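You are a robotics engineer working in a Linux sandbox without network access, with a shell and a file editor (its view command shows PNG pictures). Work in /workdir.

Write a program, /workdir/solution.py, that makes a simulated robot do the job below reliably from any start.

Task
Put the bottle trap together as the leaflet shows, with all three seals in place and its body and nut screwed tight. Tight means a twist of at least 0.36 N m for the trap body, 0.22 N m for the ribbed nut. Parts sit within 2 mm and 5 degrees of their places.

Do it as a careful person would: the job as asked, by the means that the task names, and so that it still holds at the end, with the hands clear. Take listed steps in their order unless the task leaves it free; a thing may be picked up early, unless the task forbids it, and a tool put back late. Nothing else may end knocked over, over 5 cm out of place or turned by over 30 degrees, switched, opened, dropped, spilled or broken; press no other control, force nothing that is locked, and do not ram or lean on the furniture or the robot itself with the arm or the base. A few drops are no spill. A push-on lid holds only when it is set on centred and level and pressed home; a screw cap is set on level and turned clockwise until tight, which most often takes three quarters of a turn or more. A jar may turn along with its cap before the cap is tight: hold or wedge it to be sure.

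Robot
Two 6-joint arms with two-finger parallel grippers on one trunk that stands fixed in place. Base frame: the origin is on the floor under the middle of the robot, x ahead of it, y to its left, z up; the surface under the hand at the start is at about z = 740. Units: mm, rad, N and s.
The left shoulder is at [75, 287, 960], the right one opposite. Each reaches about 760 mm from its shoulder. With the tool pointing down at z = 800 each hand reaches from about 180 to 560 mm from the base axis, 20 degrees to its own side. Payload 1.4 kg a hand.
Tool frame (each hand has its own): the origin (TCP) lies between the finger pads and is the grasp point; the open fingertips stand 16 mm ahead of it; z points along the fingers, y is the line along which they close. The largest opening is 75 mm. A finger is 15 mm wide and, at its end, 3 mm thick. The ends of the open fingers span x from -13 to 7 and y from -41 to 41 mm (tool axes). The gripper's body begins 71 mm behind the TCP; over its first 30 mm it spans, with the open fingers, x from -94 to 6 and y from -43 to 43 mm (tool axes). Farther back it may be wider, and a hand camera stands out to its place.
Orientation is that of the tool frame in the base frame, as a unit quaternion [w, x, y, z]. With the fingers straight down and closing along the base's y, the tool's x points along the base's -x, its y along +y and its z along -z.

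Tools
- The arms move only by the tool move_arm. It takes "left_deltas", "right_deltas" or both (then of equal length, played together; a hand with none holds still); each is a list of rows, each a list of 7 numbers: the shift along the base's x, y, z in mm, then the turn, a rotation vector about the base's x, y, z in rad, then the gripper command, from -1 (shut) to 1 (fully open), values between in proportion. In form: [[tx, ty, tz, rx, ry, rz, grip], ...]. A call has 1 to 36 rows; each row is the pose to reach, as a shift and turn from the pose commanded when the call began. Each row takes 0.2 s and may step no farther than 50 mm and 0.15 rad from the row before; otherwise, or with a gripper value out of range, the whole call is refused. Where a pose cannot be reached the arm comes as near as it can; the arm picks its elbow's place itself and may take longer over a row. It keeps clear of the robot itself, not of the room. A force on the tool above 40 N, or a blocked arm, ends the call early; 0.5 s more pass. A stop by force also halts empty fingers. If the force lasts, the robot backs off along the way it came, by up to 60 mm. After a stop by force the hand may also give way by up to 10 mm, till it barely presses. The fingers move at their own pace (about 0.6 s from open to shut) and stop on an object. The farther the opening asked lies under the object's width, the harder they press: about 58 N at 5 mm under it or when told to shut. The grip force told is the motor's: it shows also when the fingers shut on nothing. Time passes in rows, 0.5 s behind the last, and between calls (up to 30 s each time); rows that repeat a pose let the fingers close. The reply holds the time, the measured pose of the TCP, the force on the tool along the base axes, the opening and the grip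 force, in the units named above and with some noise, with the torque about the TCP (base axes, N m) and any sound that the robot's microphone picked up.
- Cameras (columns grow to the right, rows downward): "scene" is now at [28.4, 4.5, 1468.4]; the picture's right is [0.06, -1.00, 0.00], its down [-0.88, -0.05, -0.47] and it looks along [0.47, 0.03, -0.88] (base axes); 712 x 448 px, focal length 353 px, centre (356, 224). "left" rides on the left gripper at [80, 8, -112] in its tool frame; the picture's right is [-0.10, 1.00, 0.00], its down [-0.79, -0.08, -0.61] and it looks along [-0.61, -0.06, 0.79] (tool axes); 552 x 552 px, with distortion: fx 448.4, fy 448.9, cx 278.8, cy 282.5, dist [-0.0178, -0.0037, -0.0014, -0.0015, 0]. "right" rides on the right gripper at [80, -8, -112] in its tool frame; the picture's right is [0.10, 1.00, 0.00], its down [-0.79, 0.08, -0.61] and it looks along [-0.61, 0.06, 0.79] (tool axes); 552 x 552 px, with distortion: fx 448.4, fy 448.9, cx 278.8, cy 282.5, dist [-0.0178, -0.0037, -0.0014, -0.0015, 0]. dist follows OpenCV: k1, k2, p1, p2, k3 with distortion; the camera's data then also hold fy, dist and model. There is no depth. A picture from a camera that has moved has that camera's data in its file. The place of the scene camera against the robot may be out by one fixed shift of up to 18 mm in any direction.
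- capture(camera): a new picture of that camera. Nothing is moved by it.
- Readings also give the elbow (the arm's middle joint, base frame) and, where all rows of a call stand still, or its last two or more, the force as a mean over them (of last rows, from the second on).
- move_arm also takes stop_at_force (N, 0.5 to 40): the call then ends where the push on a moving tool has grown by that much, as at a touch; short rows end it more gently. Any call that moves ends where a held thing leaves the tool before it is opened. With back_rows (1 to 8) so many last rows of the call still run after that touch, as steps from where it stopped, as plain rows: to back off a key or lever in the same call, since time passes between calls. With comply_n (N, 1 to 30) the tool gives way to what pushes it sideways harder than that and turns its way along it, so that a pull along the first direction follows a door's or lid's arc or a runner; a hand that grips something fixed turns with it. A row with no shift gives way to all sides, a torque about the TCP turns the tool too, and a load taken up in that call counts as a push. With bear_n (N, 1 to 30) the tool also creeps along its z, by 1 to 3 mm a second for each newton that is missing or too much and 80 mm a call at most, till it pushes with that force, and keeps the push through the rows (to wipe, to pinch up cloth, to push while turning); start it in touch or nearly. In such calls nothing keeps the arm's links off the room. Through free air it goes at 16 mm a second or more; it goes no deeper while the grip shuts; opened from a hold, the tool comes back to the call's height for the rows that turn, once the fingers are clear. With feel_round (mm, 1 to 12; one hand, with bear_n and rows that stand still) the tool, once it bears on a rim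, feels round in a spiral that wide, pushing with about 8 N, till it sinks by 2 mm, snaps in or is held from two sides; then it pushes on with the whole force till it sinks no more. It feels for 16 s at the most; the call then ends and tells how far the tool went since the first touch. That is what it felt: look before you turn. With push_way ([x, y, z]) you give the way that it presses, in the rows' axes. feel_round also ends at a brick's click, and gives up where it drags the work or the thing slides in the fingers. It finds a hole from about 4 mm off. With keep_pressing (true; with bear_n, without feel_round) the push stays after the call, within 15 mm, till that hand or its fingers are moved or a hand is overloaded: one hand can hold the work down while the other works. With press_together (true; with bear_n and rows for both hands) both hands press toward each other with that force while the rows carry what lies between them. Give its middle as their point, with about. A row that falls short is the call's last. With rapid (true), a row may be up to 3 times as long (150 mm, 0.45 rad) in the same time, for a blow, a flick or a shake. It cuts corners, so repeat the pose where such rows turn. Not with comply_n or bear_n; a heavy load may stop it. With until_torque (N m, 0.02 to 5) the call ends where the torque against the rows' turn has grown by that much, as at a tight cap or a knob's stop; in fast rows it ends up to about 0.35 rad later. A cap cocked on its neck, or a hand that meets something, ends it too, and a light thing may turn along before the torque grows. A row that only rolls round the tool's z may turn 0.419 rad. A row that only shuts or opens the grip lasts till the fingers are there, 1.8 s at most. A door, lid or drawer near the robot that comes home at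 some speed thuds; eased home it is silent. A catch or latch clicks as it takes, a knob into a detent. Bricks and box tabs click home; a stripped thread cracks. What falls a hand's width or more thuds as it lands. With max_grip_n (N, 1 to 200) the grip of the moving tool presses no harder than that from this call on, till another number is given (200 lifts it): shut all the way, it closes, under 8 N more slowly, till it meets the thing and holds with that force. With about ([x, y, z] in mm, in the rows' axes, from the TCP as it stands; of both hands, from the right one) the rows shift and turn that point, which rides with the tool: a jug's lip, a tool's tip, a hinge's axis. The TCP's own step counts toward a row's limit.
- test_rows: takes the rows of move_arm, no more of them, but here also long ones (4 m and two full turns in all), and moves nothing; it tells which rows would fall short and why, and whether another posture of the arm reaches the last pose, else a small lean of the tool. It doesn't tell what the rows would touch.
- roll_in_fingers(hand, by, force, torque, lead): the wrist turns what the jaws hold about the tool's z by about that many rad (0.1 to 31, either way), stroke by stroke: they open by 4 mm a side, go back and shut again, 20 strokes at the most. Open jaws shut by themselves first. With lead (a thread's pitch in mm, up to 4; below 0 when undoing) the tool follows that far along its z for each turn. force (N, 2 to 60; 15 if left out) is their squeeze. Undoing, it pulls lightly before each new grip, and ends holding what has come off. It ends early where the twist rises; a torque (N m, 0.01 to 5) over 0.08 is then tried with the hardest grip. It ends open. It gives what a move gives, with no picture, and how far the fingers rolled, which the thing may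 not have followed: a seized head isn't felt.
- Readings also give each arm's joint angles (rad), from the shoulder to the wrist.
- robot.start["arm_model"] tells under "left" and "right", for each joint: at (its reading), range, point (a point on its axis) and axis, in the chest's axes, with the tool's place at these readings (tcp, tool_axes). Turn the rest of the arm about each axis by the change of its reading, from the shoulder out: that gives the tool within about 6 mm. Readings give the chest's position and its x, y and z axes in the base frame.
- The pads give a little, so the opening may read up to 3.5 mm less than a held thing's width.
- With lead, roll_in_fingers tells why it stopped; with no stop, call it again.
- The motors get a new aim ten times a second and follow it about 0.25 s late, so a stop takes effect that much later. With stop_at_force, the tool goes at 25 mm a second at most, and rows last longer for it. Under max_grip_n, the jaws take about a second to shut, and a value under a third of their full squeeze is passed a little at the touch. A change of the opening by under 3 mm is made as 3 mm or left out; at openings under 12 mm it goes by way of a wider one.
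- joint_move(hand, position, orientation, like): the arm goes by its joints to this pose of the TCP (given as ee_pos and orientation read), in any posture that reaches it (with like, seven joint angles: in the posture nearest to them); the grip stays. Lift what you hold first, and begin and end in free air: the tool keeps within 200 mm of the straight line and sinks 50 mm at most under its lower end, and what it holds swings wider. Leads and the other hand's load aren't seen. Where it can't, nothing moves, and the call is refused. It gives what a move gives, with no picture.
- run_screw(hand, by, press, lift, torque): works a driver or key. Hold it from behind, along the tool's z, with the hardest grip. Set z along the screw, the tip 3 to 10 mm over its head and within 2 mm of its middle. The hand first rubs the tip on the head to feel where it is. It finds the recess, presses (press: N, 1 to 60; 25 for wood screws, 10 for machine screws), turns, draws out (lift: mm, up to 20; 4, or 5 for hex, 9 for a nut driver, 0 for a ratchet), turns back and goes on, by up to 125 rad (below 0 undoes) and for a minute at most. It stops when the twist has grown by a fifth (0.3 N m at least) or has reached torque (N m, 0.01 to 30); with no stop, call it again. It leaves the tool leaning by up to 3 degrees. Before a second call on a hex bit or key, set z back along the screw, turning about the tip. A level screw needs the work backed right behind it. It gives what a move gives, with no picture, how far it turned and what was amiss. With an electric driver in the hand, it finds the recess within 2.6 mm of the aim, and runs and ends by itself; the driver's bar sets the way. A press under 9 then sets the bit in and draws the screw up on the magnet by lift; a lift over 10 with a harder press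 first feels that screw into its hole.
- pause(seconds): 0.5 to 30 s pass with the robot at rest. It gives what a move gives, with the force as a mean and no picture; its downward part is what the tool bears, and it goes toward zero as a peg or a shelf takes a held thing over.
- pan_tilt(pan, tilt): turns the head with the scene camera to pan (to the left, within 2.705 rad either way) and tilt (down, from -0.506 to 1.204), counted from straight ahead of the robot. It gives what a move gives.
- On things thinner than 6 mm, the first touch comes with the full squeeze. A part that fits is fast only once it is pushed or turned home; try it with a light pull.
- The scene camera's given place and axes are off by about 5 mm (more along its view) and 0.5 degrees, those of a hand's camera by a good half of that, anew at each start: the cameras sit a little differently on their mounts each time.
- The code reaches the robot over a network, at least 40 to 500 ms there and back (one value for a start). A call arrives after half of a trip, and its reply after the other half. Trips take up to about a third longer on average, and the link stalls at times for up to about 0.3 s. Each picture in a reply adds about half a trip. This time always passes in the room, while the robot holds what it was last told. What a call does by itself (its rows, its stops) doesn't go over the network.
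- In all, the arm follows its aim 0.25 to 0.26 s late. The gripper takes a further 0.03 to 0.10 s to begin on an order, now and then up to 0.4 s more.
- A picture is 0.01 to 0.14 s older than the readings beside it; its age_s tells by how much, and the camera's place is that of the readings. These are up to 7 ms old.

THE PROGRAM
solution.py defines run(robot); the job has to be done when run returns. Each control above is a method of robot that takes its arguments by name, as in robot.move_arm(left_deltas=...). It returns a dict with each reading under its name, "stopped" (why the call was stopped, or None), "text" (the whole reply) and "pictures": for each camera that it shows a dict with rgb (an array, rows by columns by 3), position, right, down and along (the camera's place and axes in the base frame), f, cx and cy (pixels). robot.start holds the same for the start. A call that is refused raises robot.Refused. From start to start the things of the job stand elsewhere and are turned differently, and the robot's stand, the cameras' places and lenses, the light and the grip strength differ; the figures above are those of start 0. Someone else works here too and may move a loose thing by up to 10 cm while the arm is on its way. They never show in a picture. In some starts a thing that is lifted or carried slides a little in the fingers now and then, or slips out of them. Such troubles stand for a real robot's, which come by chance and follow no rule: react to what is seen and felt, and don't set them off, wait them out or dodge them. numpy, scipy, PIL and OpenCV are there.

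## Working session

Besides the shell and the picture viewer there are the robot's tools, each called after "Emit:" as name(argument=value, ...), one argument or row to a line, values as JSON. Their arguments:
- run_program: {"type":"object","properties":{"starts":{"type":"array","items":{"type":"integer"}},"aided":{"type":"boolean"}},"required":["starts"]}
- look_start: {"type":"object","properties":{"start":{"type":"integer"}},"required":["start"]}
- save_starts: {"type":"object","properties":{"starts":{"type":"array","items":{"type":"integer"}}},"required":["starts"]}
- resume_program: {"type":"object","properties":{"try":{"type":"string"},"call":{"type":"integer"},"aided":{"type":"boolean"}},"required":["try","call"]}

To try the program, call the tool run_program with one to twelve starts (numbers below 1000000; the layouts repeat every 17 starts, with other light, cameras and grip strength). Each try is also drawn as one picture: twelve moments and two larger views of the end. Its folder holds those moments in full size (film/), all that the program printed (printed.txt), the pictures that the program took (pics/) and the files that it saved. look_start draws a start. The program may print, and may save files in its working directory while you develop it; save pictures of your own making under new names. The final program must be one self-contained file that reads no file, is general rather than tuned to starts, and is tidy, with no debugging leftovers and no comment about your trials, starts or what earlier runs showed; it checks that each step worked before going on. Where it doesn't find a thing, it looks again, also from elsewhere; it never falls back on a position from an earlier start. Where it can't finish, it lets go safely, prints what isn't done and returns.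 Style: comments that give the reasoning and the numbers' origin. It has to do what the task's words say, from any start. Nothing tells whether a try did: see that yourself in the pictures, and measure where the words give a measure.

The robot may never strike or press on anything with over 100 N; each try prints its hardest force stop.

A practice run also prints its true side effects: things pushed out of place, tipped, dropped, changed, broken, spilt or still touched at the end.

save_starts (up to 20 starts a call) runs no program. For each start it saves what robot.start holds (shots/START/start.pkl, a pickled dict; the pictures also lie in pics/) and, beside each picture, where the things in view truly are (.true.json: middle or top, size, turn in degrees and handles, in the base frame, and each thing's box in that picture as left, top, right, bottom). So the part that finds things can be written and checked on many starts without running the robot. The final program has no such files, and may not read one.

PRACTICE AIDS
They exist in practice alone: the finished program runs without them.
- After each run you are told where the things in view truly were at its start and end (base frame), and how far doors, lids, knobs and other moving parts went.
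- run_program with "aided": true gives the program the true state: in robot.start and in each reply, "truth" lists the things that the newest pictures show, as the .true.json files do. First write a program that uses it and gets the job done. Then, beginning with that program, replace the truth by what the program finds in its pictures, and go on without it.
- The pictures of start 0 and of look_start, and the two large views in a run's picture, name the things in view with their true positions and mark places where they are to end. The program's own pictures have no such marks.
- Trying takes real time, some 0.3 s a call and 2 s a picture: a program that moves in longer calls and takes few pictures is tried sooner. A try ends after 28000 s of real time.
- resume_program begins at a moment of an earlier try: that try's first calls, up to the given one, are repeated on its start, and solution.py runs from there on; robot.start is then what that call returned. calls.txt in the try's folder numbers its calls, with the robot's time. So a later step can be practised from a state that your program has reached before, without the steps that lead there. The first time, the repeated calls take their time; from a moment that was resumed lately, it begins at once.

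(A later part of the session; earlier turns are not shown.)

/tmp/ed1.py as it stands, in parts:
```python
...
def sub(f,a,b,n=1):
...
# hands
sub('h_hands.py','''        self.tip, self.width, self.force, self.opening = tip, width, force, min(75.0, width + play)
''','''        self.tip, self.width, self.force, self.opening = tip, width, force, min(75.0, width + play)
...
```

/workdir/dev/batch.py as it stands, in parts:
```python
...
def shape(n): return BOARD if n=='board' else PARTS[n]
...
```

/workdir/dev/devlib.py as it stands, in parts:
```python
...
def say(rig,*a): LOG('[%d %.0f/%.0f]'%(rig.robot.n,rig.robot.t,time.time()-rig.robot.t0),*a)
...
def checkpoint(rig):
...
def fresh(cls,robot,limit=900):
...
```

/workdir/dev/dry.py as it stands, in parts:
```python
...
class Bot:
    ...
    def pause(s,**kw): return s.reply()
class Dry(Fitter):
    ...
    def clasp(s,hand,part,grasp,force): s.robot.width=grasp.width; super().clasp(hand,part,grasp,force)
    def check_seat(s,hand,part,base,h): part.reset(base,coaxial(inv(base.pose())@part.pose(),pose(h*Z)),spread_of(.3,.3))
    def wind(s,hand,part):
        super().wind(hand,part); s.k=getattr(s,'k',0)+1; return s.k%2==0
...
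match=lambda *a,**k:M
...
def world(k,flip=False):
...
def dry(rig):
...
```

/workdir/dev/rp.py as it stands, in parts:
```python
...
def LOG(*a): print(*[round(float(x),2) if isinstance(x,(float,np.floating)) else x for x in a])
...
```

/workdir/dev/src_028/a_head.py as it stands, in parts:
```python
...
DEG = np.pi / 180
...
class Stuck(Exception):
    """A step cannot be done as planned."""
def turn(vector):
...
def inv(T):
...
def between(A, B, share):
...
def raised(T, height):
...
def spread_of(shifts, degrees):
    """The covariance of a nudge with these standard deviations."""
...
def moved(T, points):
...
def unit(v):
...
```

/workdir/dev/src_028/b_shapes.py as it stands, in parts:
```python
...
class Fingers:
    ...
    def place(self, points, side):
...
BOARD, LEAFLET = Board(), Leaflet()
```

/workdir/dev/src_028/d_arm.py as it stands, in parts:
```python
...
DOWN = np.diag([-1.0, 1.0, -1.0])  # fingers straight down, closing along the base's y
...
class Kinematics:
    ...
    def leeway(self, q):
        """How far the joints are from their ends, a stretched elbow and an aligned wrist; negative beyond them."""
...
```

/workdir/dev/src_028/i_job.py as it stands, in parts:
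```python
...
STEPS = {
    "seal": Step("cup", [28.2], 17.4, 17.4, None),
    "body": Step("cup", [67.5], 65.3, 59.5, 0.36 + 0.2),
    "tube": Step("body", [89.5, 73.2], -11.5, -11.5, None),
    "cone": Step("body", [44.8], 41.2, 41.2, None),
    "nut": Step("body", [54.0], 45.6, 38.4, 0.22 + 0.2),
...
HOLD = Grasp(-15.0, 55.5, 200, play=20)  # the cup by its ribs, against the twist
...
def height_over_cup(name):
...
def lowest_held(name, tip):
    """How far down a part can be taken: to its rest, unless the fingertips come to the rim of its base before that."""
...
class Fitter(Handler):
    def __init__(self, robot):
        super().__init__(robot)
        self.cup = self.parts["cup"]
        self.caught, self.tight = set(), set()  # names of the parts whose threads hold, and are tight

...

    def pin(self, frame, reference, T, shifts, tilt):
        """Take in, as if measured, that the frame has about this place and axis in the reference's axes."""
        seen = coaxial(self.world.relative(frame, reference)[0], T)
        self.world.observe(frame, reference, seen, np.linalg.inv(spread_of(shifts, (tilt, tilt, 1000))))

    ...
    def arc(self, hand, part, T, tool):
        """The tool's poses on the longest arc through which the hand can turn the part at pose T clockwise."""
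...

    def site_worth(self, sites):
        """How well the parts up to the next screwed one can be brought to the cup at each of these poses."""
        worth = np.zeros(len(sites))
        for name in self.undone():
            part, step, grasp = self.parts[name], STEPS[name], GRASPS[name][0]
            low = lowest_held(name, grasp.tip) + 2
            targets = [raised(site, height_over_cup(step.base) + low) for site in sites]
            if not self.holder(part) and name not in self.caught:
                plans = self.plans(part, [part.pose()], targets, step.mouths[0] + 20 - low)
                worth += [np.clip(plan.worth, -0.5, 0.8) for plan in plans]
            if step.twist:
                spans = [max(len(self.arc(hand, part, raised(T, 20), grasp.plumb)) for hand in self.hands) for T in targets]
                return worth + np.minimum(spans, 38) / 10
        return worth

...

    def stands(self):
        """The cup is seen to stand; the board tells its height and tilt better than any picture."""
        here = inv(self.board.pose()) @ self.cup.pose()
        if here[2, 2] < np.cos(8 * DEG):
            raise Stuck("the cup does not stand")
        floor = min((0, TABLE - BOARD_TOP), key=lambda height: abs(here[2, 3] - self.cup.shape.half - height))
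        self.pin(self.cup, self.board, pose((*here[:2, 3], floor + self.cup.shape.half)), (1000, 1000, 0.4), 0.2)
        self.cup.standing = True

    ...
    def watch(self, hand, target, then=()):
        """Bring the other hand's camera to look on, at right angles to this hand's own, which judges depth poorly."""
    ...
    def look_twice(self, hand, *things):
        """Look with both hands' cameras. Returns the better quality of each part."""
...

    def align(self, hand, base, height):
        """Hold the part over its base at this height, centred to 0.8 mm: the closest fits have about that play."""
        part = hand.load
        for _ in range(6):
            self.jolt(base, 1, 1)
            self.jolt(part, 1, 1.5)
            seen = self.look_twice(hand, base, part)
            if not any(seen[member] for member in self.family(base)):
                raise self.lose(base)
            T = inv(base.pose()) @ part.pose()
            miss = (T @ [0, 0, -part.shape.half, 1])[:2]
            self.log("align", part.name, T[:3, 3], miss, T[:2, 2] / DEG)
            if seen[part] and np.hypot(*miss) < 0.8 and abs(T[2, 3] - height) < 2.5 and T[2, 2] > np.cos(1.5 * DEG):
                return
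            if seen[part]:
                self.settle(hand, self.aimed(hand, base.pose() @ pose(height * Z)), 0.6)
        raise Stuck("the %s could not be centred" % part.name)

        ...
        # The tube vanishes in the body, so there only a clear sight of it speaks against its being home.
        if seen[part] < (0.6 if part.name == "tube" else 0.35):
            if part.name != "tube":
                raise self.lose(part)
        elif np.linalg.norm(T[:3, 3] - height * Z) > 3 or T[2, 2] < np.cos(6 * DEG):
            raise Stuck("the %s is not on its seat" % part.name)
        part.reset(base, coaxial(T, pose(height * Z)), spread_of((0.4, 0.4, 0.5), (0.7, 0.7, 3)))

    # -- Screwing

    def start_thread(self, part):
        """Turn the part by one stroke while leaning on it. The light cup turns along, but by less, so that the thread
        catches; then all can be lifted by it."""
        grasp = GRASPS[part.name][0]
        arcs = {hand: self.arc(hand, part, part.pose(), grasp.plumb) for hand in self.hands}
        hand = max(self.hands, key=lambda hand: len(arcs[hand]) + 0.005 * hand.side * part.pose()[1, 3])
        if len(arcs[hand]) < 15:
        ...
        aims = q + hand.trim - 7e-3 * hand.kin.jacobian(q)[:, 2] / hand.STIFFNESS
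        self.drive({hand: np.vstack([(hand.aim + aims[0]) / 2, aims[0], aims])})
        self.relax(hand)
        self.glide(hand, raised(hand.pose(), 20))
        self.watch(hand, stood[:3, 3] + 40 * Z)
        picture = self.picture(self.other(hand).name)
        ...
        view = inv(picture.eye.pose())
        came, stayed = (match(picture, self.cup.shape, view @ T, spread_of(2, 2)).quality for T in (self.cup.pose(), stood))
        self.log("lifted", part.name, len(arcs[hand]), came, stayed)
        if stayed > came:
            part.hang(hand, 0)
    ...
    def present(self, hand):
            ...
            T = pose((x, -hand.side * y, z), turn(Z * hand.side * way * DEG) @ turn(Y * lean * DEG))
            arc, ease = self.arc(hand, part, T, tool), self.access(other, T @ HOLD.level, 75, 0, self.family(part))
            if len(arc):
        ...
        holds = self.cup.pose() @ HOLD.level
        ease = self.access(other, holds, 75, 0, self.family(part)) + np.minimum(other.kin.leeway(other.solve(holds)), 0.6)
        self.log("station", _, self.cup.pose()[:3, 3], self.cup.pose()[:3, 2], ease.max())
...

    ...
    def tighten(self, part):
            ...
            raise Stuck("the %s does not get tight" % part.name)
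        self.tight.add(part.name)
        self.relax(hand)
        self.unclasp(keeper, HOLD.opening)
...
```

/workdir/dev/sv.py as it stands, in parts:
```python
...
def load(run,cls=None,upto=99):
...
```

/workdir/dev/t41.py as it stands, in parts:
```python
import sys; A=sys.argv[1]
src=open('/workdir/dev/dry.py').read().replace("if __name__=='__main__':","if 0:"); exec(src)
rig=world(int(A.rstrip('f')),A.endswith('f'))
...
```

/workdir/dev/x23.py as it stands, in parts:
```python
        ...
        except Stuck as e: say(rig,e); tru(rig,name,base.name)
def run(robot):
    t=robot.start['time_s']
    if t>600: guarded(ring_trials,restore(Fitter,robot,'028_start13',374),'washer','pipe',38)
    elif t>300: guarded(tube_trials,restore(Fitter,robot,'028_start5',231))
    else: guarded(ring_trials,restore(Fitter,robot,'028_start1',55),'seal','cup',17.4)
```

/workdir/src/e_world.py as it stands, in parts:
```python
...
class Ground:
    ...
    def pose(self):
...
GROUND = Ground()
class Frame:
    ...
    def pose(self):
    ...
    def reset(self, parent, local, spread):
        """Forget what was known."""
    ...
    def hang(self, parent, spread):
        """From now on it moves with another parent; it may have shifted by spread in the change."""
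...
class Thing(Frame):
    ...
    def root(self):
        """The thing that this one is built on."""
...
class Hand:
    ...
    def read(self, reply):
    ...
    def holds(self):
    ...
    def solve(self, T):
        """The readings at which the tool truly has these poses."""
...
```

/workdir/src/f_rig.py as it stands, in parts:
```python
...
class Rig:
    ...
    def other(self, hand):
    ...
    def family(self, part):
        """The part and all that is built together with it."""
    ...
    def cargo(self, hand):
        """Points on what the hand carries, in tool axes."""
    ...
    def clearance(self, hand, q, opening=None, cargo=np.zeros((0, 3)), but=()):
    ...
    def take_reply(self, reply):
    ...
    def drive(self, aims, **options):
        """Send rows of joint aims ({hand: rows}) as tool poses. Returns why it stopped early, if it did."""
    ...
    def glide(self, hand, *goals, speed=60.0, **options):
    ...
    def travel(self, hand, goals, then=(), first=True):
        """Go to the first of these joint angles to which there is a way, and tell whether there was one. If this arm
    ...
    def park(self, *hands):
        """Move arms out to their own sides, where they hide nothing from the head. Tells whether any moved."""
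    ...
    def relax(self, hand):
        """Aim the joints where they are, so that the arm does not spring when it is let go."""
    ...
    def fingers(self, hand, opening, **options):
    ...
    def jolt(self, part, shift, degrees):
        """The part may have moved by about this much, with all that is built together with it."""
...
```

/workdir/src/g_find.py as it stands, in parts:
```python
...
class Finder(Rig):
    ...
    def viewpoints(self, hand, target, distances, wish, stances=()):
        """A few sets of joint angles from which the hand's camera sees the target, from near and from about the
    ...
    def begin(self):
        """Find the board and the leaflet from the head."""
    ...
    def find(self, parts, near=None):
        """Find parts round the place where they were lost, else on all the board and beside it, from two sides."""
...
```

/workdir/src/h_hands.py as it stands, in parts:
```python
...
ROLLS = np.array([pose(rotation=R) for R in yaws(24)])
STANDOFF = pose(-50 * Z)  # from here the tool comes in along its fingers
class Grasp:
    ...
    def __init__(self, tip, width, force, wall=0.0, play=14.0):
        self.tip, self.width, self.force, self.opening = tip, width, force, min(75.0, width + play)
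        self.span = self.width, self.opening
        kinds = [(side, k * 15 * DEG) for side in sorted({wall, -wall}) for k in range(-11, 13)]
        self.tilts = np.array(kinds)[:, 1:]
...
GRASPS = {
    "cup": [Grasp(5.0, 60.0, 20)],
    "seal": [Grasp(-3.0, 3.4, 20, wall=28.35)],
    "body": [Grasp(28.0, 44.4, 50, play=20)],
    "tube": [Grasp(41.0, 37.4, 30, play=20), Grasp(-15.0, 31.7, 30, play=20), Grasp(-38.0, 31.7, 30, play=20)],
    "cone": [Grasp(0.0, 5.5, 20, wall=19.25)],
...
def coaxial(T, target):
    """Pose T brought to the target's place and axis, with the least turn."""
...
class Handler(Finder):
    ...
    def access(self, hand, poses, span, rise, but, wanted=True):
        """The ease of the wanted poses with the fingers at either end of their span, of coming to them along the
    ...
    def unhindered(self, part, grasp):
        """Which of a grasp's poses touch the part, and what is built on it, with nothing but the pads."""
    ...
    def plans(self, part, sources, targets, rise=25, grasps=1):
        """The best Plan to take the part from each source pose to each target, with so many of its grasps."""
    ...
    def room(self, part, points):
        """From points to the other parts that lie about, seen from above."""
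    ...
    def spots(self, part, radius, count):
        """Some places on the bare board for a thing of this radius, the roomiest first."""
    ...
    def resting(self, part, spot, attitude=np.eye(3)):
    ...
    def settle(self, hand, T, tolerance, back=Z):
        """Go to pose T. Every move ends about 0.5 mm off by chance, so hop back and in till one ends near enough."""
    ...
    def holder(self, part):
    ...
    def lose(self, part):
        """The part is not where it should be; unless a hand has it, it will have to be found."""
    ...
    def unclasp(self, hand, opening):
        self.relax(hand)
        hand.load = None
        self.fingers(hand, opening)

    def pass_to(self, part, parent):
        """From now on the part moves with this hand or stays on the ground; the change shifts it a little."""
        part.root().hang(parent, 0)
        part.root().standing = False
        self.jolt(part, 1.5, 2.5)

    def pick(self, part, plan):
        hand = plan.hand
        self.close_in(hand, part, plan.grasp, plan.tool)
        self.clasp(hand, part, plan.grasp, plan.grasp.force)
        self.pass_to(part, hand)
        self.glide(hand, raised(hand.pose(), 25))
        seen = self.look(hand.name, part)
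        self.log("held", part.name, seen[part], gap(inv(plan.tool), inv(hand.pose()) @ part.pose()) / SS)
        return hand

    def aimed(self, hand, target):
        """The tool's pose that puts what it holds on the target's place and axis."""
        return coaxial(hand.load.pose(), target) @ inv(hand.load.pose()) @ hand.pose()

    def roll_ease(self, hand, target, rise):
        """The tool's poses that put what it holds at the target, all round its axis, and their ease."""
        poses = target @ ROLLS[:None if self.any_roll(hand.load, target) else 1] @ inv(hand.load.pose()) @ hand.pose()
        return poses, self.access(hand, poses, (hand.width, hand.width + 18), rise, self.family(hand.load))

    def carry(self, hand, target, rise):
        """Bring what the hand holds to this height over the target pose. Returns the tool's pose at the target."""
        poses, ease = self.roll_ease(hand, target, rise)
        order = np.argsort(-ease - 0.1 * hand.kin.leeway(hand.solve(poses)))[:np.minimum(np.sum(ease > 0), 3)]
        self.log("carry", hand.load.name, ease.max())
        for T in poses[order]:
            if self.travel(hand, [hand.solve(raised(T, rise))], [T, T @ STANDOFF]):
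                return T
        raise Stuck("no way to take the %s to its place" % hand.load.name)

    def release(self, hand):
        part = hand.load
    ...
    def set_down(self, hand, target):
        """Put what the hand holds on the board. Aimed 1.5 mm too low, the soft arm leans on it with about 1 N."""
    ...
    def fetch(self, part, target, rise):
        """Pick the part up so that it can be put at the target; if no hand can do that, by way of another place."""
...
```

```bash
cd /workdir; cat > /tmp/ed2.py <<'E'
exec(open('/tmp/ed1.py').read().split('# world')[0])
p='/workdir/src/i_job.py'; s=open(p).read()
def cut(a,b,new):
    global s
    i=s.index(a); j=s.index(b,i) if b else len(s); s=s[:i]+new+s[j:]
cut('        self.caught, self.tight = set()','    def pin(','''        # Names of the parts whose threads hold, that are tight, and that have yet to be seen on their seats.
        self.caught, self.tight, self.unchecked = set(), set(), set()
        self.shaken = False

    def base(self, part):
        return self.parts[STEPS[part.name].base]

    def placing(self, part):
        """The part's pose in the axes of its base."""
        return inv(self.base(part).pose()) @ part.pose()

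    def undone(self):
        return [name for name, step in STEPS.items() if self.parts[name].parent is not self.parts[step.base]
                or name in self.unchecked or step.twist and name not in self.tight]

    def loose(self):
        """Names of the parts that lie on the assembly with nothing screwed on over them."""
        names = itertools.takewhile(lambda name: name not in self.caught, reversed(STEPS))
        return {name for name in names if self.parts[name].root() is self.cup}

''')
cut('    def site_worth(','    def stands(','''    def site_worth(self, site):
        """How well the parts up to the next screwed one could be fetched and fitted with the cup at this pose."""
        truly, worth = (self.cup.parent, self.cup.local), 0.0
        self.cup.parent, self.cup.local = GROUND, site
        for name in self.undone():
            part, step, grasp = self.parts[name], STEPS[name], GRASPS[name][0]
            low = lowest_held(name, grasp.tip) + 2
            target = raised(site, height_over_cup(step.base) + low)
            if part.root() is not self.cup:
                direct = self.plans(part, [part.pose()], [target], step.mouths[0] + 20 - low)[0].worth
                if direct < 0.3:  # it goes by way of another place, if it can be taken at all
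                    direct = max(direct, self.plans(part, [part.pose()], [part.pose()], grasps=None)[0].ease - 0.8)
                worth += min(direct, 0.8)
            if step.twist:
                span = max(len(self.arc(hand, part, raised(target, 20), grasp.plumb)) for hand in self.hands)
                worth += min(span, 38) / 10
                break
        self.cup.parent, self.cup.local = truly
        return worth

    def stand_up(self):
        """Have the cup stand, with what is on it, where there is room and the next parts can be fitted."""
        hand, here = self.holder(self.cup), inv(self.board.pose()) @ self.cup.pose()
        upright = not hand and here[2, 2] > np.cos(6 * DEG)
        if upright and (self.loose() or any(each.load for each in self.hands)):
            return self.stands()  # moving it would spill what lies loose on it, or keep a busy hand waiting
        if not hand:
            self.put_down()
        handle = hand.load if hand else self.parts[next((name for name in ("nut", "body") if name in self.caught), "cup")]
        lift = (inv(self.cup.pose()) @ handle.pose())[2, 3]
        sites = np.array([self.resting(self.cup, spot) for spot in self.spots(self.cup, 32, 14)])
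        if hand:
            ease = np.array([self.roll_ease(hand, T, 25)[1].max() for T in raised(sites, lift)])
        else:
            ease = np.array([plan.ease for plan in self.plans(handle, [handle.pose()], raised(sites, lift))])
        worth = 3 * np.clip(ease, 0, 0.5) - 10 * (ease < 0.05)
        if upright and (np.abs(here[:2, 3]) < BOARD.HALF - 35).all():  # staying is a little better than any move
            sites, worth = np.r_[sites, [self.cup.pose()]], np.r_[worth, 1.8]
        # Near the robot's middle line the second hand can come to look on.
        worth += np.minimum(self.room(self.cup, sites[:, :3, 3]), 100) / 70 - np.abs(sites[:, 1, 3]) / 300
        best = max(np.argsort(-worth)[:6], key=lambda k: worth[k] + self.site_worth(sites[k]))
        self.log("site", sites[best, :3, 3], self.room(self.cup, sites[best, None, :3, 3]), best, len(ease), worth[best])
        if best < len(ease):
            target = raised(sites[best], lift)
            self.set_down(hand or self.fetch(handle, target, 25), target)
            self.unchecked |= self.loose()
        self.stands()

''')
cut('    def align(','    # -- Screwing','''    def aimed_over(self, hand, height):
        """The tool's pose that has its part on the axis of that part's base, at this height."""
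        return self.aimed(hand, self.base(hand.load).pose() @ pose(height * Z))

    def align(self, hand, height):
        """Hold the part over its base at this height, centred to 0.8 mm: the closest fits have about that play."""
        part, base = hand.load, self.base(hand.load)
        for _ in range(7):
            self.jolt(base, 1, 1)
            self.jolt(part, 1, 1.5)
            seen = self.look_twice(hand, base, part)
            if not any(seen[member] for member in self.family(base)):
                raise self.lose(base)
            T = self.placing(part)
            miss = (T @ [0, 0, -part.shape.half, 1])[:2]
            self.log("align", part.name, T[:3, 3], miss, T[:2, 2] / DEG)
            if seen[part] and np.hypot(*miss) < 0.8 and abs(T[2, 3] - height) < 2 and T[2, 2] > np.cos(1.5 * DEG):
                return
            if seen[part]:
                self.settle(hand, self.aimed_over(hand, height), 0.6)
        raise Stuck("the %s could not be centred" % part.name)

    def lower(self, hand, height):
        """Take the part down to this height. Tells whether it got there; on a rim the soft arm just lags behind."""
        self.glide(hand, self.aimed_over(hand, height), speed=30, free=False)
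        self.log("lower", hand.load.name, height, self.placing(hand.load)[:3, 3], hand.force)
        return self.placing(hand.load)[2, 3] < height + 4

    def wiggle(self, hand, mouth):
        """Feel for the mouth on whose rim the part stands, and tell whether it went in. Aimed 4 mm too low, its end
        goes three times round a circle of 2 mm, and it leans outward by 3 degrees so that its inner side clears."""
        part, a = hand.load, np.arange(1, 25) * np.pi / 4
        ways = np.c_[np.cos(a), np.sin(a), 0 * a] * np.minimum(np.minimum(a, 2 * (a[-1] - a)) / 4, 1)[:, None]
        end = self.base(part).pose() @ pose((mouth - 4 - part.shape.half) * Z)
        poses = [end @ pose(2 * way, turn(3 * DEG * np.cross(Z, way))) @ pose(part.shape.half * Z) for way in ways]
        self.drive({hand: hand.solve(np.array([self.aimed(hand, T) for T in poses])) + hand.trim})
        self.jolt(self.base(part), 2, 1)
        self.look_twice(hand, self.base(part), part)
        self.log("wiggle", part.name, mouth, self.placing(part)[:3, 3])
        return self.placing(part)[2, 3] < mouth - 2

    def lowest(self, hand):
        """How far down the part can be taken, as it sits in the fingers."""
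        corners = np.array([(x, y * hand.opening / 2, 16) for x in (-7, 7) for y in (-1, 1)])
        return lowest_held(hand.load.name, moved(inv(hand.load.pose()) @ hand.pose(), corners)[:, 2].min())

    def insert(self, hand):
        """Bring the part through each mouth and as far down as the fingers can go."""
        name, mouths = hand.load.name, STEPS[hand.load.name].mouths
        if self.lowest(hand) > mouths[0]:  # a ring that has to fall all the way
            return self.align(hand, self.lowest(hand) + 0.5)
        for mouth in mouths:
            for _ in range(3):
                self.align(hand, mouth + 4.5)
                if self.lower(hand, max(mouth - 8, self.lowest(hand))) or self.wiggle(hand, mouth):
                    break
                self.glide(hand, self.aimed_over(hand, mouth + 4.5), speed=30)
            else:
                raise Stuck("the %s does not go in" % name)
        if self.placing(hand.load)[2, 3] > self.lowest(hand) + 4 and not self.lower(hand, self.lowest(hand)):
            raise Stuck("the %s does not go down" % name)

    def put_on(self, part):
        base, low = self.base(part), lowest_held(part.name, GRASPS[part.name][0].tip) + 2
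        rise = STEPS[part.name].mouths[0] + 20 - low
        hand = self.holder(part) or self.fetch(part, raised(base.pose(), low), rise)
        T = self.carry(hand, raised(base.pose(), low), rise)
        self.watch(hand, base.pose()[:3, 3] + base.shape.half * Z, [T, T @ STANDOFF])
        try:
            self.insert(hand)
        except Stuck:
            if hand.holds():
                self.glide(hand, self.aimed_over(hand, low + rise), speed=30)
            raise
        self.unclasp(hand, hand.width + 16)
        self.deposit(part)
        self.glide(hand, hand.pose() @ STANDOFF)
        self.check_seat(hand, part)

    def deposit(self, part):
        part.hang(self.base(part), 0)
        self.unchecked.add(part.name)

    def look_on(self, part):
        """Bring both cameras to the part. Returns the nearer hand."""
        target = part.pose()[:3, 3] + part.shape.half * Z
        hand = max(self.hands, key=lambda hand: hand.side * target[1])
        self.travel(hand, self.viewpoints(hand, target, (210, 260), Z - 0.6 * X))
        self.watch(hand, target)
        return hand

    def seated(self, hand, part):
        """Whether the part is seen on its seat; it may be anywhere between there and where it was left."""
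        base, T, rest = self.base(part), self.placing(part), STEPS[part.name].rest
        spread = spread_of((1.5, 1.5, 1.5 + abs(T[2, 3] - rest) / 2), (4, 4, 5))
        part.reset(base, between(T, coaxial(T, pose(rest * Z)), 0.7), spread)
        part.hang(GROUND, 0)
        self.unchecked.discard(part.name)
        self.jolt(base, 1.5, 2)
        # The tube vanishes in the body, so there only a clear sight of its flange above the rim speaks against it.
        hidden = part.name == "tube"
        seen = self.look_twice(hand, base) if hidden else self.look_twice(hand, base, part)
        T = self.placing(part)
        self.log("seat", part.name, seen[part], T[:3, 3] - rest * Z, T[:2, 2] / DEG)
        if not any(seen[member] for member in self.family(base)):
            if not seen[part]:
                self.deposit(part)
            raise self.lose(base)
        if hidden:
            return seen[part] < 0.55 or T[2, 3] < rest + 7
        if not seen[part]:
            raise self.lose(part)
        return np.linalg.norm(T[:3, 3] - rest * Z) < 3 and T[2, 2] > np.cos(6 * DEG)

    def check_seat(self, hand, part):
        """A part that is not on its seat will be picked up again, unless it is a ring that two strokes bring home."""
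        strokes = 2 * (GRASPS[part.name][0].wall > 0)
        while not self.seated(hand, part):
            if not strokes or np.hypot(*self.placing(part)[:2, 3]) > 10:
                raise Stuck("the %s is not on its seat" % part.name)
            hand, strokes = self.stroke(part), strokes - 1
        seat = coaxial(self.placing(part), pose(STEPS[part.name].rest * Z))
        part.reset(self.base(part), seat, spread_of((0.4, 0.4, 0.5), (0.7, 0.7, 3)))
        self.unchecked.clear()  # what lies under it is in place too

    def stroke(self, part):
        """Press shut fingertips on the side of a cocked ring that hangs on the rim, and draw it off: outward for the
        seal, which goes round its neck, and inward for the others. Returns the hand that did it."""
        base, T, wall = self.base(part), self.placing(part), GRASPS[part.name][0].wall
        outward = 1 if part.name == "seal" else -1
        high = base.pose()[:3, :2] @ unit(-wall * T[:2, 2] - outward * T[:2, 3])
        axis = part.pose()[:3, 2]
        top = part.pose()[:3, 3] + wall * unit(high - (high @ axis) * axis) + part.shape.half * Z
        tilts = np.arange(-45, 46, 15) * DEG
        poses = np.array([pose(top) @ ROLLS @ pose(rotation=DOWN @ turn(Y * tilt)) @ pose((7 * np.sign(tilt), 0, -16))
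                          for tilt in tilts])
        liking = 0.3 * np.abs(poses[..., :3, 1] @ high) - 0.2 * np.abs(tilts)[:, None]  # narrow side to the rim
        options = []
        for hand in self.hands:
            ease = self.access(hand, raised(poses, 5), (0, 0), 25, [part], not hand.load)
            worth = np.where(ease > 0, ease + liking, -1)
            options.append((worth.max(), hand, poses.reshape(-1, 4, 4)[worth.argmax()]))
        worth, hand, T = max(options, key=lambda option: option[0])
        self.log("stroke", part.name, hand.name, worth, high, T[:3, 1], T[:3, 2])
        hand.grip, tool = -1.0 if worth > 0 else hand.grip, inv(part.pose()) @ T
        if worth <= 0 or not self.travel(hand, [hand.solve(T @ STANDOFF)], [T]):
            raise Stuck("the %s lies askew and out of reach" % part.name)
        self.watch(hand, top, [T, raised(T, 40)])
        for height in (20, 6):
            self.jolt(part, 1, 1)
            self.look_twice(hand, base, part)
            self.settle(hand, raised(part.pose() @ tool, height), 1.0)
        pressed = raised(part.pose() @ tool, -3)  # about 1 N
        self.glide(hand, pressed, speed=30, free=False)
        self.glide(hand, pose(5 * outward * high) @ pressed, speed=30, free=False)
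        self.glide(hand, raised(hand.pose(), 40))
        return hand

''')
a='''        came, stayed = (match(picture, self.cup.shape, view @ T, spread_of(2, 2)).quality for T in (self.cup.pose(), stood))
'''
assert a in s
s=s.replace(a,'''        came, stayed = (match(picture, self.cup.shape, view @ T, spread_of(2, 2), self.blockers(view, self.cup)).quality
                        for T in (self.cup.pose(), stood))
''')
s=s.replace('T @ HOLD.level, 75, 0,','T @ HOLD.level, HOLD.span, 0,').replace('other, holds, 75, 0,','other, holds, HOLD.span, 0,')
cut('        self.tight.add(part.name)\n',None,'''        self.relax(hand)
        self.hand_over(keeper)
        # A thread that has been started askew gets tight early.
        self.log("tight", part.name, part.local[:3, 3])
        home = coaxial(part.local, pose(STEPS[part.name].home * Z))
        part.reset(part.parent, home, spread_of((0.3, 0.3, 1.5), (0.3, 0.3, 6)))
        self.look_twice(hand, self.cup, part)
        self.log("home", part.name, part.local[:3, 3])
        if part.local[2, 3] > home[2, 3] + 2.5:
            raise Stuck("the %s binds before it is home" % part.name)
        self.pin(part, part.parent, home, 0.3, 0.3)
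        self.tight.add(part.name)

    def hand_over(self, keeper):
        """Leave the assembly to the hand that turned it."""
        self.unclasp(keeper, HOLD.opening)
        self.pass_to(self.cup, self.other(keeper))
        self.glide(keeper, keeper.pose() @ STANDOFF)

    # -- The whole

    def take_stock(self):
        """After a mishap: see what the hands still hold. What slipped out over its base may have fallen into place."""
        self.take_reply(self.robot.pause(seconds=1))
        dropped = {hand: hand.load for hand in self.hands if hand.load and not hand.holds()}
        for hand in dropped:
            hand.load = None
        for part in dropped.values():
            if self.holder(part):
                self.pass_to(part, self.holder(part))
            elif part.root() is not self.cup and self.over_seat(part):
                self.deposit(part)
            else:
                self.lose(part)
        for hand, part in dropped.items():
            self.fingers(hand, GRASPS[part.name][0].opening)

    def over_seat(self, part):
        """The tube cannot be seen on its seat, so it only counts once it is in the mouth."""
        T = self.placing(part)
        return np.hypot(*T[:2, 3]) < 10 and T[2, 3] < STEPS[part.name].mouths[0] + 25 * (part.name != "tube")

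    def audit(self):
        """A part that two pictures in a row should have shown, and did not, has been moved."""
        for part in self.parts.values():
            if part.misses > 1 and part.known:
                self.log("audit", part.name)
                part.misses = 0
                if part.name in self.loose():
                    self.unchecked.add(part.name)
                else:
                    self.lose(part)

    def recover(self, lost):
        """Find the parts that have not been seen yet, else the first of the lost ones."""
        new, body = [part for part in lost if part.lost_at is None], self.parts["body"]
        if new:
            return self.find(new)
        self.find([body if lost[0] is body.root() else lost[0]], lost[0].lost_at)  # the body hides the cup under it
        if lost[0] is self.cup:
            self.unchecked |= self.loose()

    def advance(self):
        """Do the first thing that is still to do."""
        self.audit()
        part = self.parts[self.undone()[0]]
        lost = [other for other in self.parts.values() if other is other.root() and not other.known]
        if not self.leaflet.known:
            self.begin()
        elif lost:
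            self.recover(lost)
        elif self.unchecked:
            top = self.parts[max(self.unchecked, key=list(STEPS).index)]
            self.check_seat(self.look_on(top), top)
        elif part.name in self.caught and self.holder(part):
            self.tighten(part)
        elif not self.cup.standing:
            self.stand_up()
        elif part.parent is self.base(part):
            self.start_thread(part)
        else:
            self.put_on(part)

    def put_down(self):
        """Put down whatever is held."""
        for hand in self.hands:
            if hand.load is self.cup and self.other(hand).load:
                self.hand_over(hand)
        for hand in self.hands:
            if hand.load:
                stops = [self.resting(hand.load, spot) for spot in self.spots(hand.load, 32, 14)]
                self.set_down(hand, max(stops, key=lambda T: min(self.roll_ease(hand, T, 25)[1].max(), 0.5)))

    def start_afresh(self):
        """Empty the hands and think again about where the cup should stand."""
        self.cup.standing = False
        self.put_down()

    def let_go(self):
        """The last resort: sink straight down till hand or load nearly touches something, and open."""
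        for hand in self.hands:
            if hand.load:
                poses = np.array([raised(hand.pose(), -depth) for depth in range(0, 300, 4)])
                q = hand.solve(poses)
                clear = (self.clearance(hand, q, cargo=self.cargo(hand)) > 0) & (hand.kin.leeway(q) > 0)
                self.glide(hand, poses[max(clear.argmin() - 1, 0)], speed=30)
                self.release(hand)

    def attempt(self, action):
        """Tells whether the action went through. After one that did not, stock is taken first."""
        try:
            if self.shaken:
                self.take_stock()
            self.shaken = False
            action()
        except (Stuck, self.robot.Refused, ValueError) as mishap:
            print("Mishap:", mishap)
            self.log("TROUBLE", repr(mishap), isinstance(mishap, ValueError) and traceback.format_exc())
            self.shaken = True
        return not self.shaken

    def finish(self):
        """Leave nothing in the hands, and take them away."""
        for part in self.parts.values():
            part.found = True  # nothing more is sought, so what is missing is taken to be where it was last
        if not (self.attempt(self.put_down) or self.attempt(self.put_down)):
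            self.attempt(self.let_go)
        self.attempt(lambda: self.park(*self.hands))

    def work(self):
        mishaps = in_a_row = 0
        while self.undone() and mishaps < 15:
            in_a_row = 0 if self.attempt(self.advance) else in_a_row + 1
            mishaps += in_a_row > 0
            if in_a_row and in_a_row % 2 == 0:
                self.attempt(self.start_afresh)
        self.finish()
''')
open(p,'w').write(s)
sub('h_hands.py','''        self.span = self.width, self.opening
''','''        self.wall, self.span = wall, (self.width, self.opening)
''')
open('/workdir/src/j_run.py','w').write('''

def run(robot):
    fitter = Fitter(robot)
    fitter.work()
    undone = fitter.undone()
    print("Not done: fitting the " + ", the ".join(undone) if undone else "The trap is assembled and tight.")
''')
E
python /tmp/ed2.py
cat > dev/x21.py <<'E'
def report(rig):
    tr=rig.robot.truth
    if 'cup' not in tr: return
    say(rig,'TRUTH',*['%s %s t%s @%d;'%(n,[int(v) for v in t['centre']],t['tilt'],t['n']) for n,t in tr.items() if n!='board' and t['n']>=rig.robot.n-4])
class Dev(Fitter):
    most=6
    def attempt(self,action):
        ok=super().attempt(action); report(self); checkpoint(self)
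        self.troubles=getattr(self,'troubles',0)+(not ok)
        if self.troubles>self.most: raise SystemExit('too many troubles')
        return ok
def job(rig):
    rig.work(); print('undone',rig.undone())
    import resource; say(rig,'END',rig.undone(),'MEM',resource.getrusage(0).ru_maxrss/1e3,'CPU',time.process_time())
def guarded(f,*a,**k):
    try: f(*a,**k)
    except BaseException:
        LOG(traceback.format_exc()); print(traceback.format_exc()[-500:])
E
cat > dev/x22.py <<'E'
def run(robot):
    guarded(job,fresh(Dev,robot,900))
E
python - <<'E'
s=open('/workdir/dev/dry.py').read()
s=s.replace('''    def check_seat(s,hand,part,base,h): part.reset(base,coaxial(inv(base.pose())@part.pose(),pose(h*Z)),spread_of(.3,.3))
''','''    def seated(s,hand,part):
        s.kk=getattr(s,'kk',0)+1; part.hang(GROUND,0); s.unchecked.discard(part.name)
        if os.environ.get('STROKE') and GRASPS[part.name][0].wall and s.kk%2:
            a=s.kk*2.4; d=np.array([np.cos(a),np.sin(a),0])
            part.local=s.base(part).pose()@pose((STEPS[part.name].mouths[0]+STEPS[part.name].rest)/2*Z,turn(d*10*DEG)); return False
        s.kk+=s.kk%2; return True
    def blockers(s,*a): return []
''')
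open('/workdir/dev/dry.py','w').write(s)
E
(STROKE=1 timeout 560 python dev/dry.py 7 0 3 5 > /tmp/d1.txt 2>&1 &  timeout 560 python dev/dry.py 1 2 9 6 8 10 > /tmp/d2.txt 2>&1; wait); cat /tmp/d1.txt | cut -c1-200
```

```text
#### layout 7
[0 0/5] site [351.6 -34.5 777. ] [85.4] 2 7 2.6
[0 0/6] plan cup 1.0 left tilt 45.0
[17 27/7] plan seal 1.0 right tilt 15.0
[28 48/7] watch moved dist 290 slant 74 apart 128
[36 56/7] stroke seal left 1.3 [ 0.5 -0.8 -0. ] [ 0.5 -0.9  0. ] [ 0.  0. -1.]
[39 66/8] watch moved dist 290 slant 74 apart 123
[48 76/8] plan body 1.0 left tilt 75.0
[58 96/10] watch moved dist 255 slant 50 apart 99
[79 140/10] watch moved dist 255 slant 38 apart 52
[81 152/11] station 2.65 [420.   80.  909.9] [-0.5 -0.8  0.4] 1.6
[105 203/11] home body [ 0.   0.  59.5]
[105 203/18] site [323.   16.3 777. ] [102.1] 4 8 2.87
[114 219/20] relay tube -2.31 0.02 left [367.3 175.1 768. ] [0.6 0.8 0. ]
[114 219/20] plan tube -2.31 left tilt 165.0
[114 219/20] TROUBLE no hand can take the tube to its place
[114 219/22] relay tube -2.31 0.02 left [367.3 175.1 768. ] [0.6 0.8 0. ]
[114 219/22] plan tube -2.31 left tilt 165.0
[114 219/22] TROUBLE no hand can take the tube to its place
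[115 222/22] END ['tube', 'cone', 'nut', 'pipe', 'washer']
#### layout 0
[0 0/4] site [351.3  61.  777. ] [88.7] 2 8 2.56
[0 0/4] plan cup 1.0 right tilt 0.0
[17 27/4] plan seal 1.0 left tilt 15.0
[28 50/5] watch moved dist 290 slant 74 apart 129
[36 58/5] stroke seal left 1.3 [ 0. -1.  0.] [0. 1. 0.] [ 0.  0. -1.]
[38 62/5] watch moved dist 255 slant 74 apart 85
[47 72/5] plan body 0.66 left tilt 75.0
[57 90/6] watch moved dist 255 slant 62 apart 138
[78 132/7] watch moved dist 255 slant 74 apart 99
[80 143/8] station 2.44 [419.9 -80.  909.9] [-0.4  0.7  0.6] 1.5
[104 195/8] home body [ 0.   0.  59.5]
[104 195/12] site [440.   79.3 777. ] [105.8] 3 9 2.66
[112 212/12] plan tube 1.0 left tilt 30.0
[122 230/12] watch moved dist 255 slant 74 apart 93
[138 247/13] plan cone 0.98 left tilt 0.0
[149 270/13] watch moved dist 255 slant 74 apart 63
[158 279/13] stroke cone left 1.25 [-0.7  0.7  0. ] [ 0.7 -0.7  0. ] [ 0.2  0.2 -1. ]
[161 297/13] watch moved dist 290 slant 74 apart 94
[170 307/14] plan nut 1.0 right tilt 45.0
[181 331/14] watch moved dist 255 slant 74 apart 108
[202 372/15] watch moved dist 255 slant 38 apart 108
[204 383/15] station 2.44 [419.9 -80.  909.9] [-0.4  0.7  0.6] 1.45
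[228 435/15] home nut [ 0.   0.  38.4]
[228 435/20] site [352.2  51.1 777. ] [157.3] 7 11 2.76
[236 447/23] relay pipe -5.92 0.78 left [434.1 249.5 765.2] [-0.8  0.6 -0. ]
[253 476/23] plan pipe 1.0 left tilt 45.0
[263 496/23] watch moved dist 255 slant 62 apart 124
[273 507/24] plan washer 1.0 right tilt 30.0
[284 528/24] watch moved dist 255 slant 74 apart 86
[292 536/24] stroke washer left 1.25 [ 0.8  0.6 -0. ] [0.7 0.7 0. ] [ 0.2 -0.2 -1. ]
[295 547/24] watch moved dist 255 slant 74 apart 89
[305 561/24] END []
#### layout 3
[0 0/4] site [396.5  59.7 777. ] [96.3] 2 8 2.68
[0 0/4] plan cup 1.0 right tilt 0.0
[16 21/4] plan seal 0.99 left tilt 0.0
[27 46/5] watch moved dist 255 slant 50 apart 115
[35 53/5] stroke seal left 1.3 [-0.7 -0.7  0. ] [0.7 0.7 0. ] [ 0.  0. -1.]
[38 66/6] watch moved dist 255 slant 74 apart 110
[47 76/6] plan body 1.0 right tilt 45.0
[58 100/7] watch moved dist 255 slant 62 apart 133
[79 144/8] watch moved dist 255 slant 74 apart 86
[81 157/8] station 2.47 [380. -80. 940.] [-0.6  0.6  0.4] 1.58
[105 208/8] home body [ 0.   0.  59.5]
[105 208/13] site [396.5  59.7 777. ] [103.7] 5 11 2.73
[113 224/15] relay tube -1.0 1.0 left [367.2 259.8 768.3] [ 0.7  0.7 -0. ]
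[129 247/16] plan tube 1.0 left tilt 75.0
[139 265/16] watch moved dist 255 slant 62 apart 103
[155 281/17] plan cone 0.51 right tilt 45.0
[166 304/17] watch moved dist 255 slant 62 apart 95
[175 313/17] stroke cone left 1.25 [ 0. -1.  0.] [0. 1. 0.] [ 0.3  0.  -1. ]
[178 323/17] watch moved dist 255 slant 74 apart 63
[187 333/18] plan nut 1.0 left tilt 30.0
[197 349/18] watch moved dist 255 slant 74 apart 93
[218 390/19] watch moved dist 255 slant 74 apart 108
[220 401/19] station 2.47 [380. -80. 940.] [-0.6  0.6  0.4] 1.59
[244 452/19] home nut [ 0.   0.  38.4]
[244 452/22] site [466.7  99.4 777. ] [200.] 7 12 2.59
[252 465/23] plan pipe 0.94 right tilt 60.0
[263 488/23] watch moved dist 255 slant 74 apart 90
[273 499/24] plan washer 1.0 left tilt 30.0
[284 521/24] watch moved dist 255 slant 74 apart 83
[292 529/24] stroke washer left 1.19 [-0.8 -0.6  0. ] [0.9 0.5 0. ] [ 0.2 -0.4 -0.9]
[295 538/24] watch moved dist 255 slant 74 apart 103
[305 552/24] END []
#### layout 5
[0 0/4] site [319.1 186.5 777. ] [89.7] 2 8 2.16
[0 0/4] plan cup 1.0 right tilt 30.0
[17 27/5] plan seal 1.0 left tilt 0.0
[28 51/6] watch moved dist 255 slant 62 apart 75
[36 58/6] stroke seal left 1.3 [ 0.2  1.  -0. ] [0.3 1.  0. ] [ 0.  0. -1.]
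[39 69/6] watch moved dist 290 slant 62 apart 101
[48 79/6] plan body 0.73 left tilt 60.0
[59 103/7] watch moved dist 255 slant 50 apart 123
[80 144/7] watch moved dist 255 slant 74 apart 91
[82 158/8] station 2.46 [380. -80. 910.] [-0.6  0.6  0.4] 1.6
[106 208/8] home body [ 0.   0.  59.5]
[106 208/13] site [321.7 136.6 776.8] [171.9] 2 10 2.47
[114 221/14] plan tube 0.93 left tilt 60.0
[124 238/14] watch moved dist 255 slant 62 apart 103
[140 255/14] plan cone 1.0 left tilt 15.0
[151 276/15] watch moved dist 255 slant 62 apart 104
[160 285/15] stroke cone left 1.3 [ 0. -1.  0.] [0. 1. 0.] [ 0.  0. -1.]
[163 295/15] watch moved dist 255 slant 74 apart 86
[172 305/15] plan nut 1.0 right tilt 30.0
[183 327/16] watch moved dist 255 slant 74 apart 103
[204 368/16] watch moved dist 255 slant 74 apart 105
[206 380/17] station 2.46 [380. -80. 910.] [-0.6  0.6  0.4] 1.59
[230 430/17] home nut [ 0.   0.  38.4]
[230 430/20] site [427.3  32.  777. ] [118.5] 8 12 2.77
[239 446/20] plan pipe 1.0 left tilt 30.0
[249 463/21] watch moved dist 255 slant 74 apart 93
[259 474/21] plan washer 1.0 right tilt 30.0
[270 496/21] watch moved dist 255 slant 62 apart 102
[278 503/21] stroke washer left 1.19 [-0.8 -0.6 -0. ] [0.9 0.5 0. ] [ 0.2 -0.4 -0.9]
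[281 513/22] watch moved dist 255 slant 74 apart 103
[291 527/22] END []
```

```bash
cd /workdir; grep -v "watch\|home\|station" /tmp/d2.txt | cut -c1-150; cat > dev/t58.py <<'E'
exec(open('/workdir/dev/dry.py').read().split("if __name__")[0])
rig=world(7)
for n,p in rig.parts.items(): print(n,p.pose()[:3,3],p.pose()[:3,2]*10,(inv(rig.board.pose())@p.pose())[:3,3])
part=rig.parts['tube']
def show():
  for hand in rig.hands:
    for g in GRASPS['tube']:
        e=rig.access(hand,part.pose()@g.poses,g.span,25,[part],rig.unhindered(part,g))
        k=np.unravel_index(e.argmax(),e.shape); print(hand.name,g.tip,'%.2f'%e.max(),g.tilts[k[0]]/DEG,k[1],(part.pose()@g.poses[k])[:3,2]*10, (e>0).sum())
show()
for n in 'cup','body','seal': rig.parts[n].local=pose((0,0,0))
print('without'); show()
E
python dev/t58.py
```

```text
#### layout 1
[0 0/6] site [345. -24. 777.] [94.2] 3 9 2.77
[0 0/6] plan cup 1.0 right tilt 0.0
[17 27/7] plan seal 1.0 left tilt 15.0
[36 57/8] plan body 0.99 left tilt 60.0
[93 184/16] site [357.6  47.7 777. ] [131.9] 5 11 2.77
[102 204/16] plan tube 1.0 left tilt 15.0
[129 243/17] plan cone 1.0 right tilt 15.0
[149 273/17] plan nut 1.0 right tilt 15.0
[207 399/22] site [290.   20.5 776.9] [200.] 9 10 2.86
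[215 416/22] plan pipe 1.0 right tilt 15.0
[236 448/23] plan washer 1.0 right tilt 15.0
[256 479/23] END []
#### layout 2
[0 0/4] site [286.5 140.8 772.8] [83.3] 8 8 2.52
[0 0/4] plan seal 1.0 left tilt 30.0
[18 27/5] plan body 0.88 left tilt 60.0
[76 160/14] site [408.6  44.2 777. ] [104.7] 1 8 2.78
[85 177/14] plan tube 1.0 left tilt 15.0
[111 211/15] plan cone 1.0 left tilt 0.0
[131 243/16] plan nut 1.0 left tilt 15.0
[188 369/21] site [410.6 -26.5 777. ] [102.3] 10 12 2.74
[197 389/21] plan pipe 1.0 right tilt 30.0
[218 421/22] plan washer 0.99 right tilt 45.0
[237 449/23] END []
#### layout 9
[0 0/4] site [353.5 -53.3 777. ] [68.2] 4 6 2.3
[0 0/4] plan cup 1.0 left tilt 0.0
[16 24/5] plan seal 0.98 right tilt 15.0
[35 55/6] plan body 1.0 left tilt 75.0
[93 187/14] site [353.5 -53.3 776.9] [68.2] 6 7 2.3
[101 200/16] plan tube 1.0 right tilt 15.0
[128 238/17] plan cone 0.99 right tilt 0.0
[148 270/18] plan nut 1.0 right tilt 30.0
[206 401/22] site [376.   19.5 777. ] [200.] 8 11 2.86
[215 421/22] plan pipe 1.0 right tilt 30.0
[235 453/23] plan washer 1.0 right tilt 30.0
[254 483/24] END []
#### layout 6
[0 0/4] site [462.4 -32.4 777. ] [100.2] 2 10 2.82
[0 0/4] plan cup 1.0 left tilt 15.0
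[16 21/4] plan seal 1.0 left tilt 15.0
[34 45/5] plan body 1.0 left tilt 45.0
[53 75/6] TROUBLE no hand can turn the body
[53 75/6] TROUBLE no hand can turn the body
[54 80/6] END ['body', 'tube', 'cone', 'nut', 'pipe', 'washer']
#### layout 8
[0 0/5] site [372.2 122.  777. ] [117.5] 0 8 2.52
[0 0/6] plan cup 1.0 left tilt 0.0
[16 21/6] plan seal 1.0 left tilt 0.0
[34 51/7] plan body 1.0 left tilt 30.0
[92 181/14] site [342.4  61.9 777. ] [190.] 3 11 2.72
[100 197/14] plan tube 0.99 left tilt 15.0
[127 235/15] plan cone 1.0 right tilt 15.0
[147 265/16] plan nut 1.0 right tilt 15.0
[205 391/21] site [302.5 -78.1 777. ] [174.7] 8 12 2.67
[214 410/21] plan pipe 1.0 right tilt 30.0
[235 443/22] plan washer 0.77 right tilt 15.0
[255 480/22] END []
#### layout 10
[0 0/3] site [404.7 173.9 777. ] [61.] 2 5 1.79
[0 0/3] plan cup 0.73 right tilt 45.0
[17 26/4] plan seal 1.0 left tilt 0.0
[36 59/4] plan body 1.0 left tilt 60.0
[93 189/9] site [387.8 273.  777. ] [144.5] 0 7 2.02
[101 206/10] plan tube 1.0 left tilt 15.0
[127 241/11] plan cone 1.0 left tilt 0.0
[147 273/11] plan nut 1.0 left tilt 0.0
[205 406/15] site [393.2  52.8 777.1] [112.1] 7 11 2.75
[213 423/15] plan pipe 1.0 left tilt 15.0
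[233 452/16] plan washer 1.0 right tilt 30.0
[253 484/17] END []
cup [543.8 124.1 767.7] [ 3.7 -0.   9.3] [-163.8  147.8   17.7]
seal [347.9  79.2 759. ] [ 0. -0. 10.] [-113.6  -46.8    9. ]
body [454.6 226.5 774.2] [ 3.4 -9.4  0. ] [-263.8   55.8   24.2]
tube [205.2 -89.3 755.2] [-9.9 -1.6  0.1] [  58.7 -184.8    5.2]
cone [ 339.7 -140.8  762.8] [ 0.  0. 10.] [106.5 -49.   12.8]
nut [533.2 -81.9 754.9] [ 3.3 -0.1  9.4] [ 42.4 142.8   5. ]
pipe [441.   15.2 791.3] [ 0. -0. 10.] [-52.1  47.9  41.4]
washer [ 336.2 -229.3  759. ] [ 0.  0. 10.] [195.1 -50.1   9. ]
left 41.0 -0.05 [-135.] 20 [-6.4 -4.8 -5.9] 0
left -15.0 0.12 [120.] 6 [-5.  -1.1 -8.6] 1
left -38.0 0.24 [120.] 6 [-5.  -1.1 -8.6] 2
right 41.0 -0.01 [-150.] 12 [-9.3  3.6 -0.1] 0
right -15.0 0.12 [120.] 6 [-5.  -1.1 -8.6] 1
right -38.0 0.23 [120.] 6 [-5.  -1.1 -8.6] 1
without
left 41.0 -0.05 [-135.] 20 [-6.4 -4.8 -5.9] 0
left -15.0 0.12 [120.] 6 [-5.  -1.1 -8.6] 1
left -38.0 0.24 [120.] 6 [-5.  -1.1 -8.6] 2
right 41.0 -0.01 [-150.] 12 [-9.3  3.6 -0.1] 0
right -15.0 0.12 [120.] 6 [-5.  -1.1 -8.6] 1
right -38.0 0.23 [120.] 6 [-5.  -1.1 -8.6] 1
```

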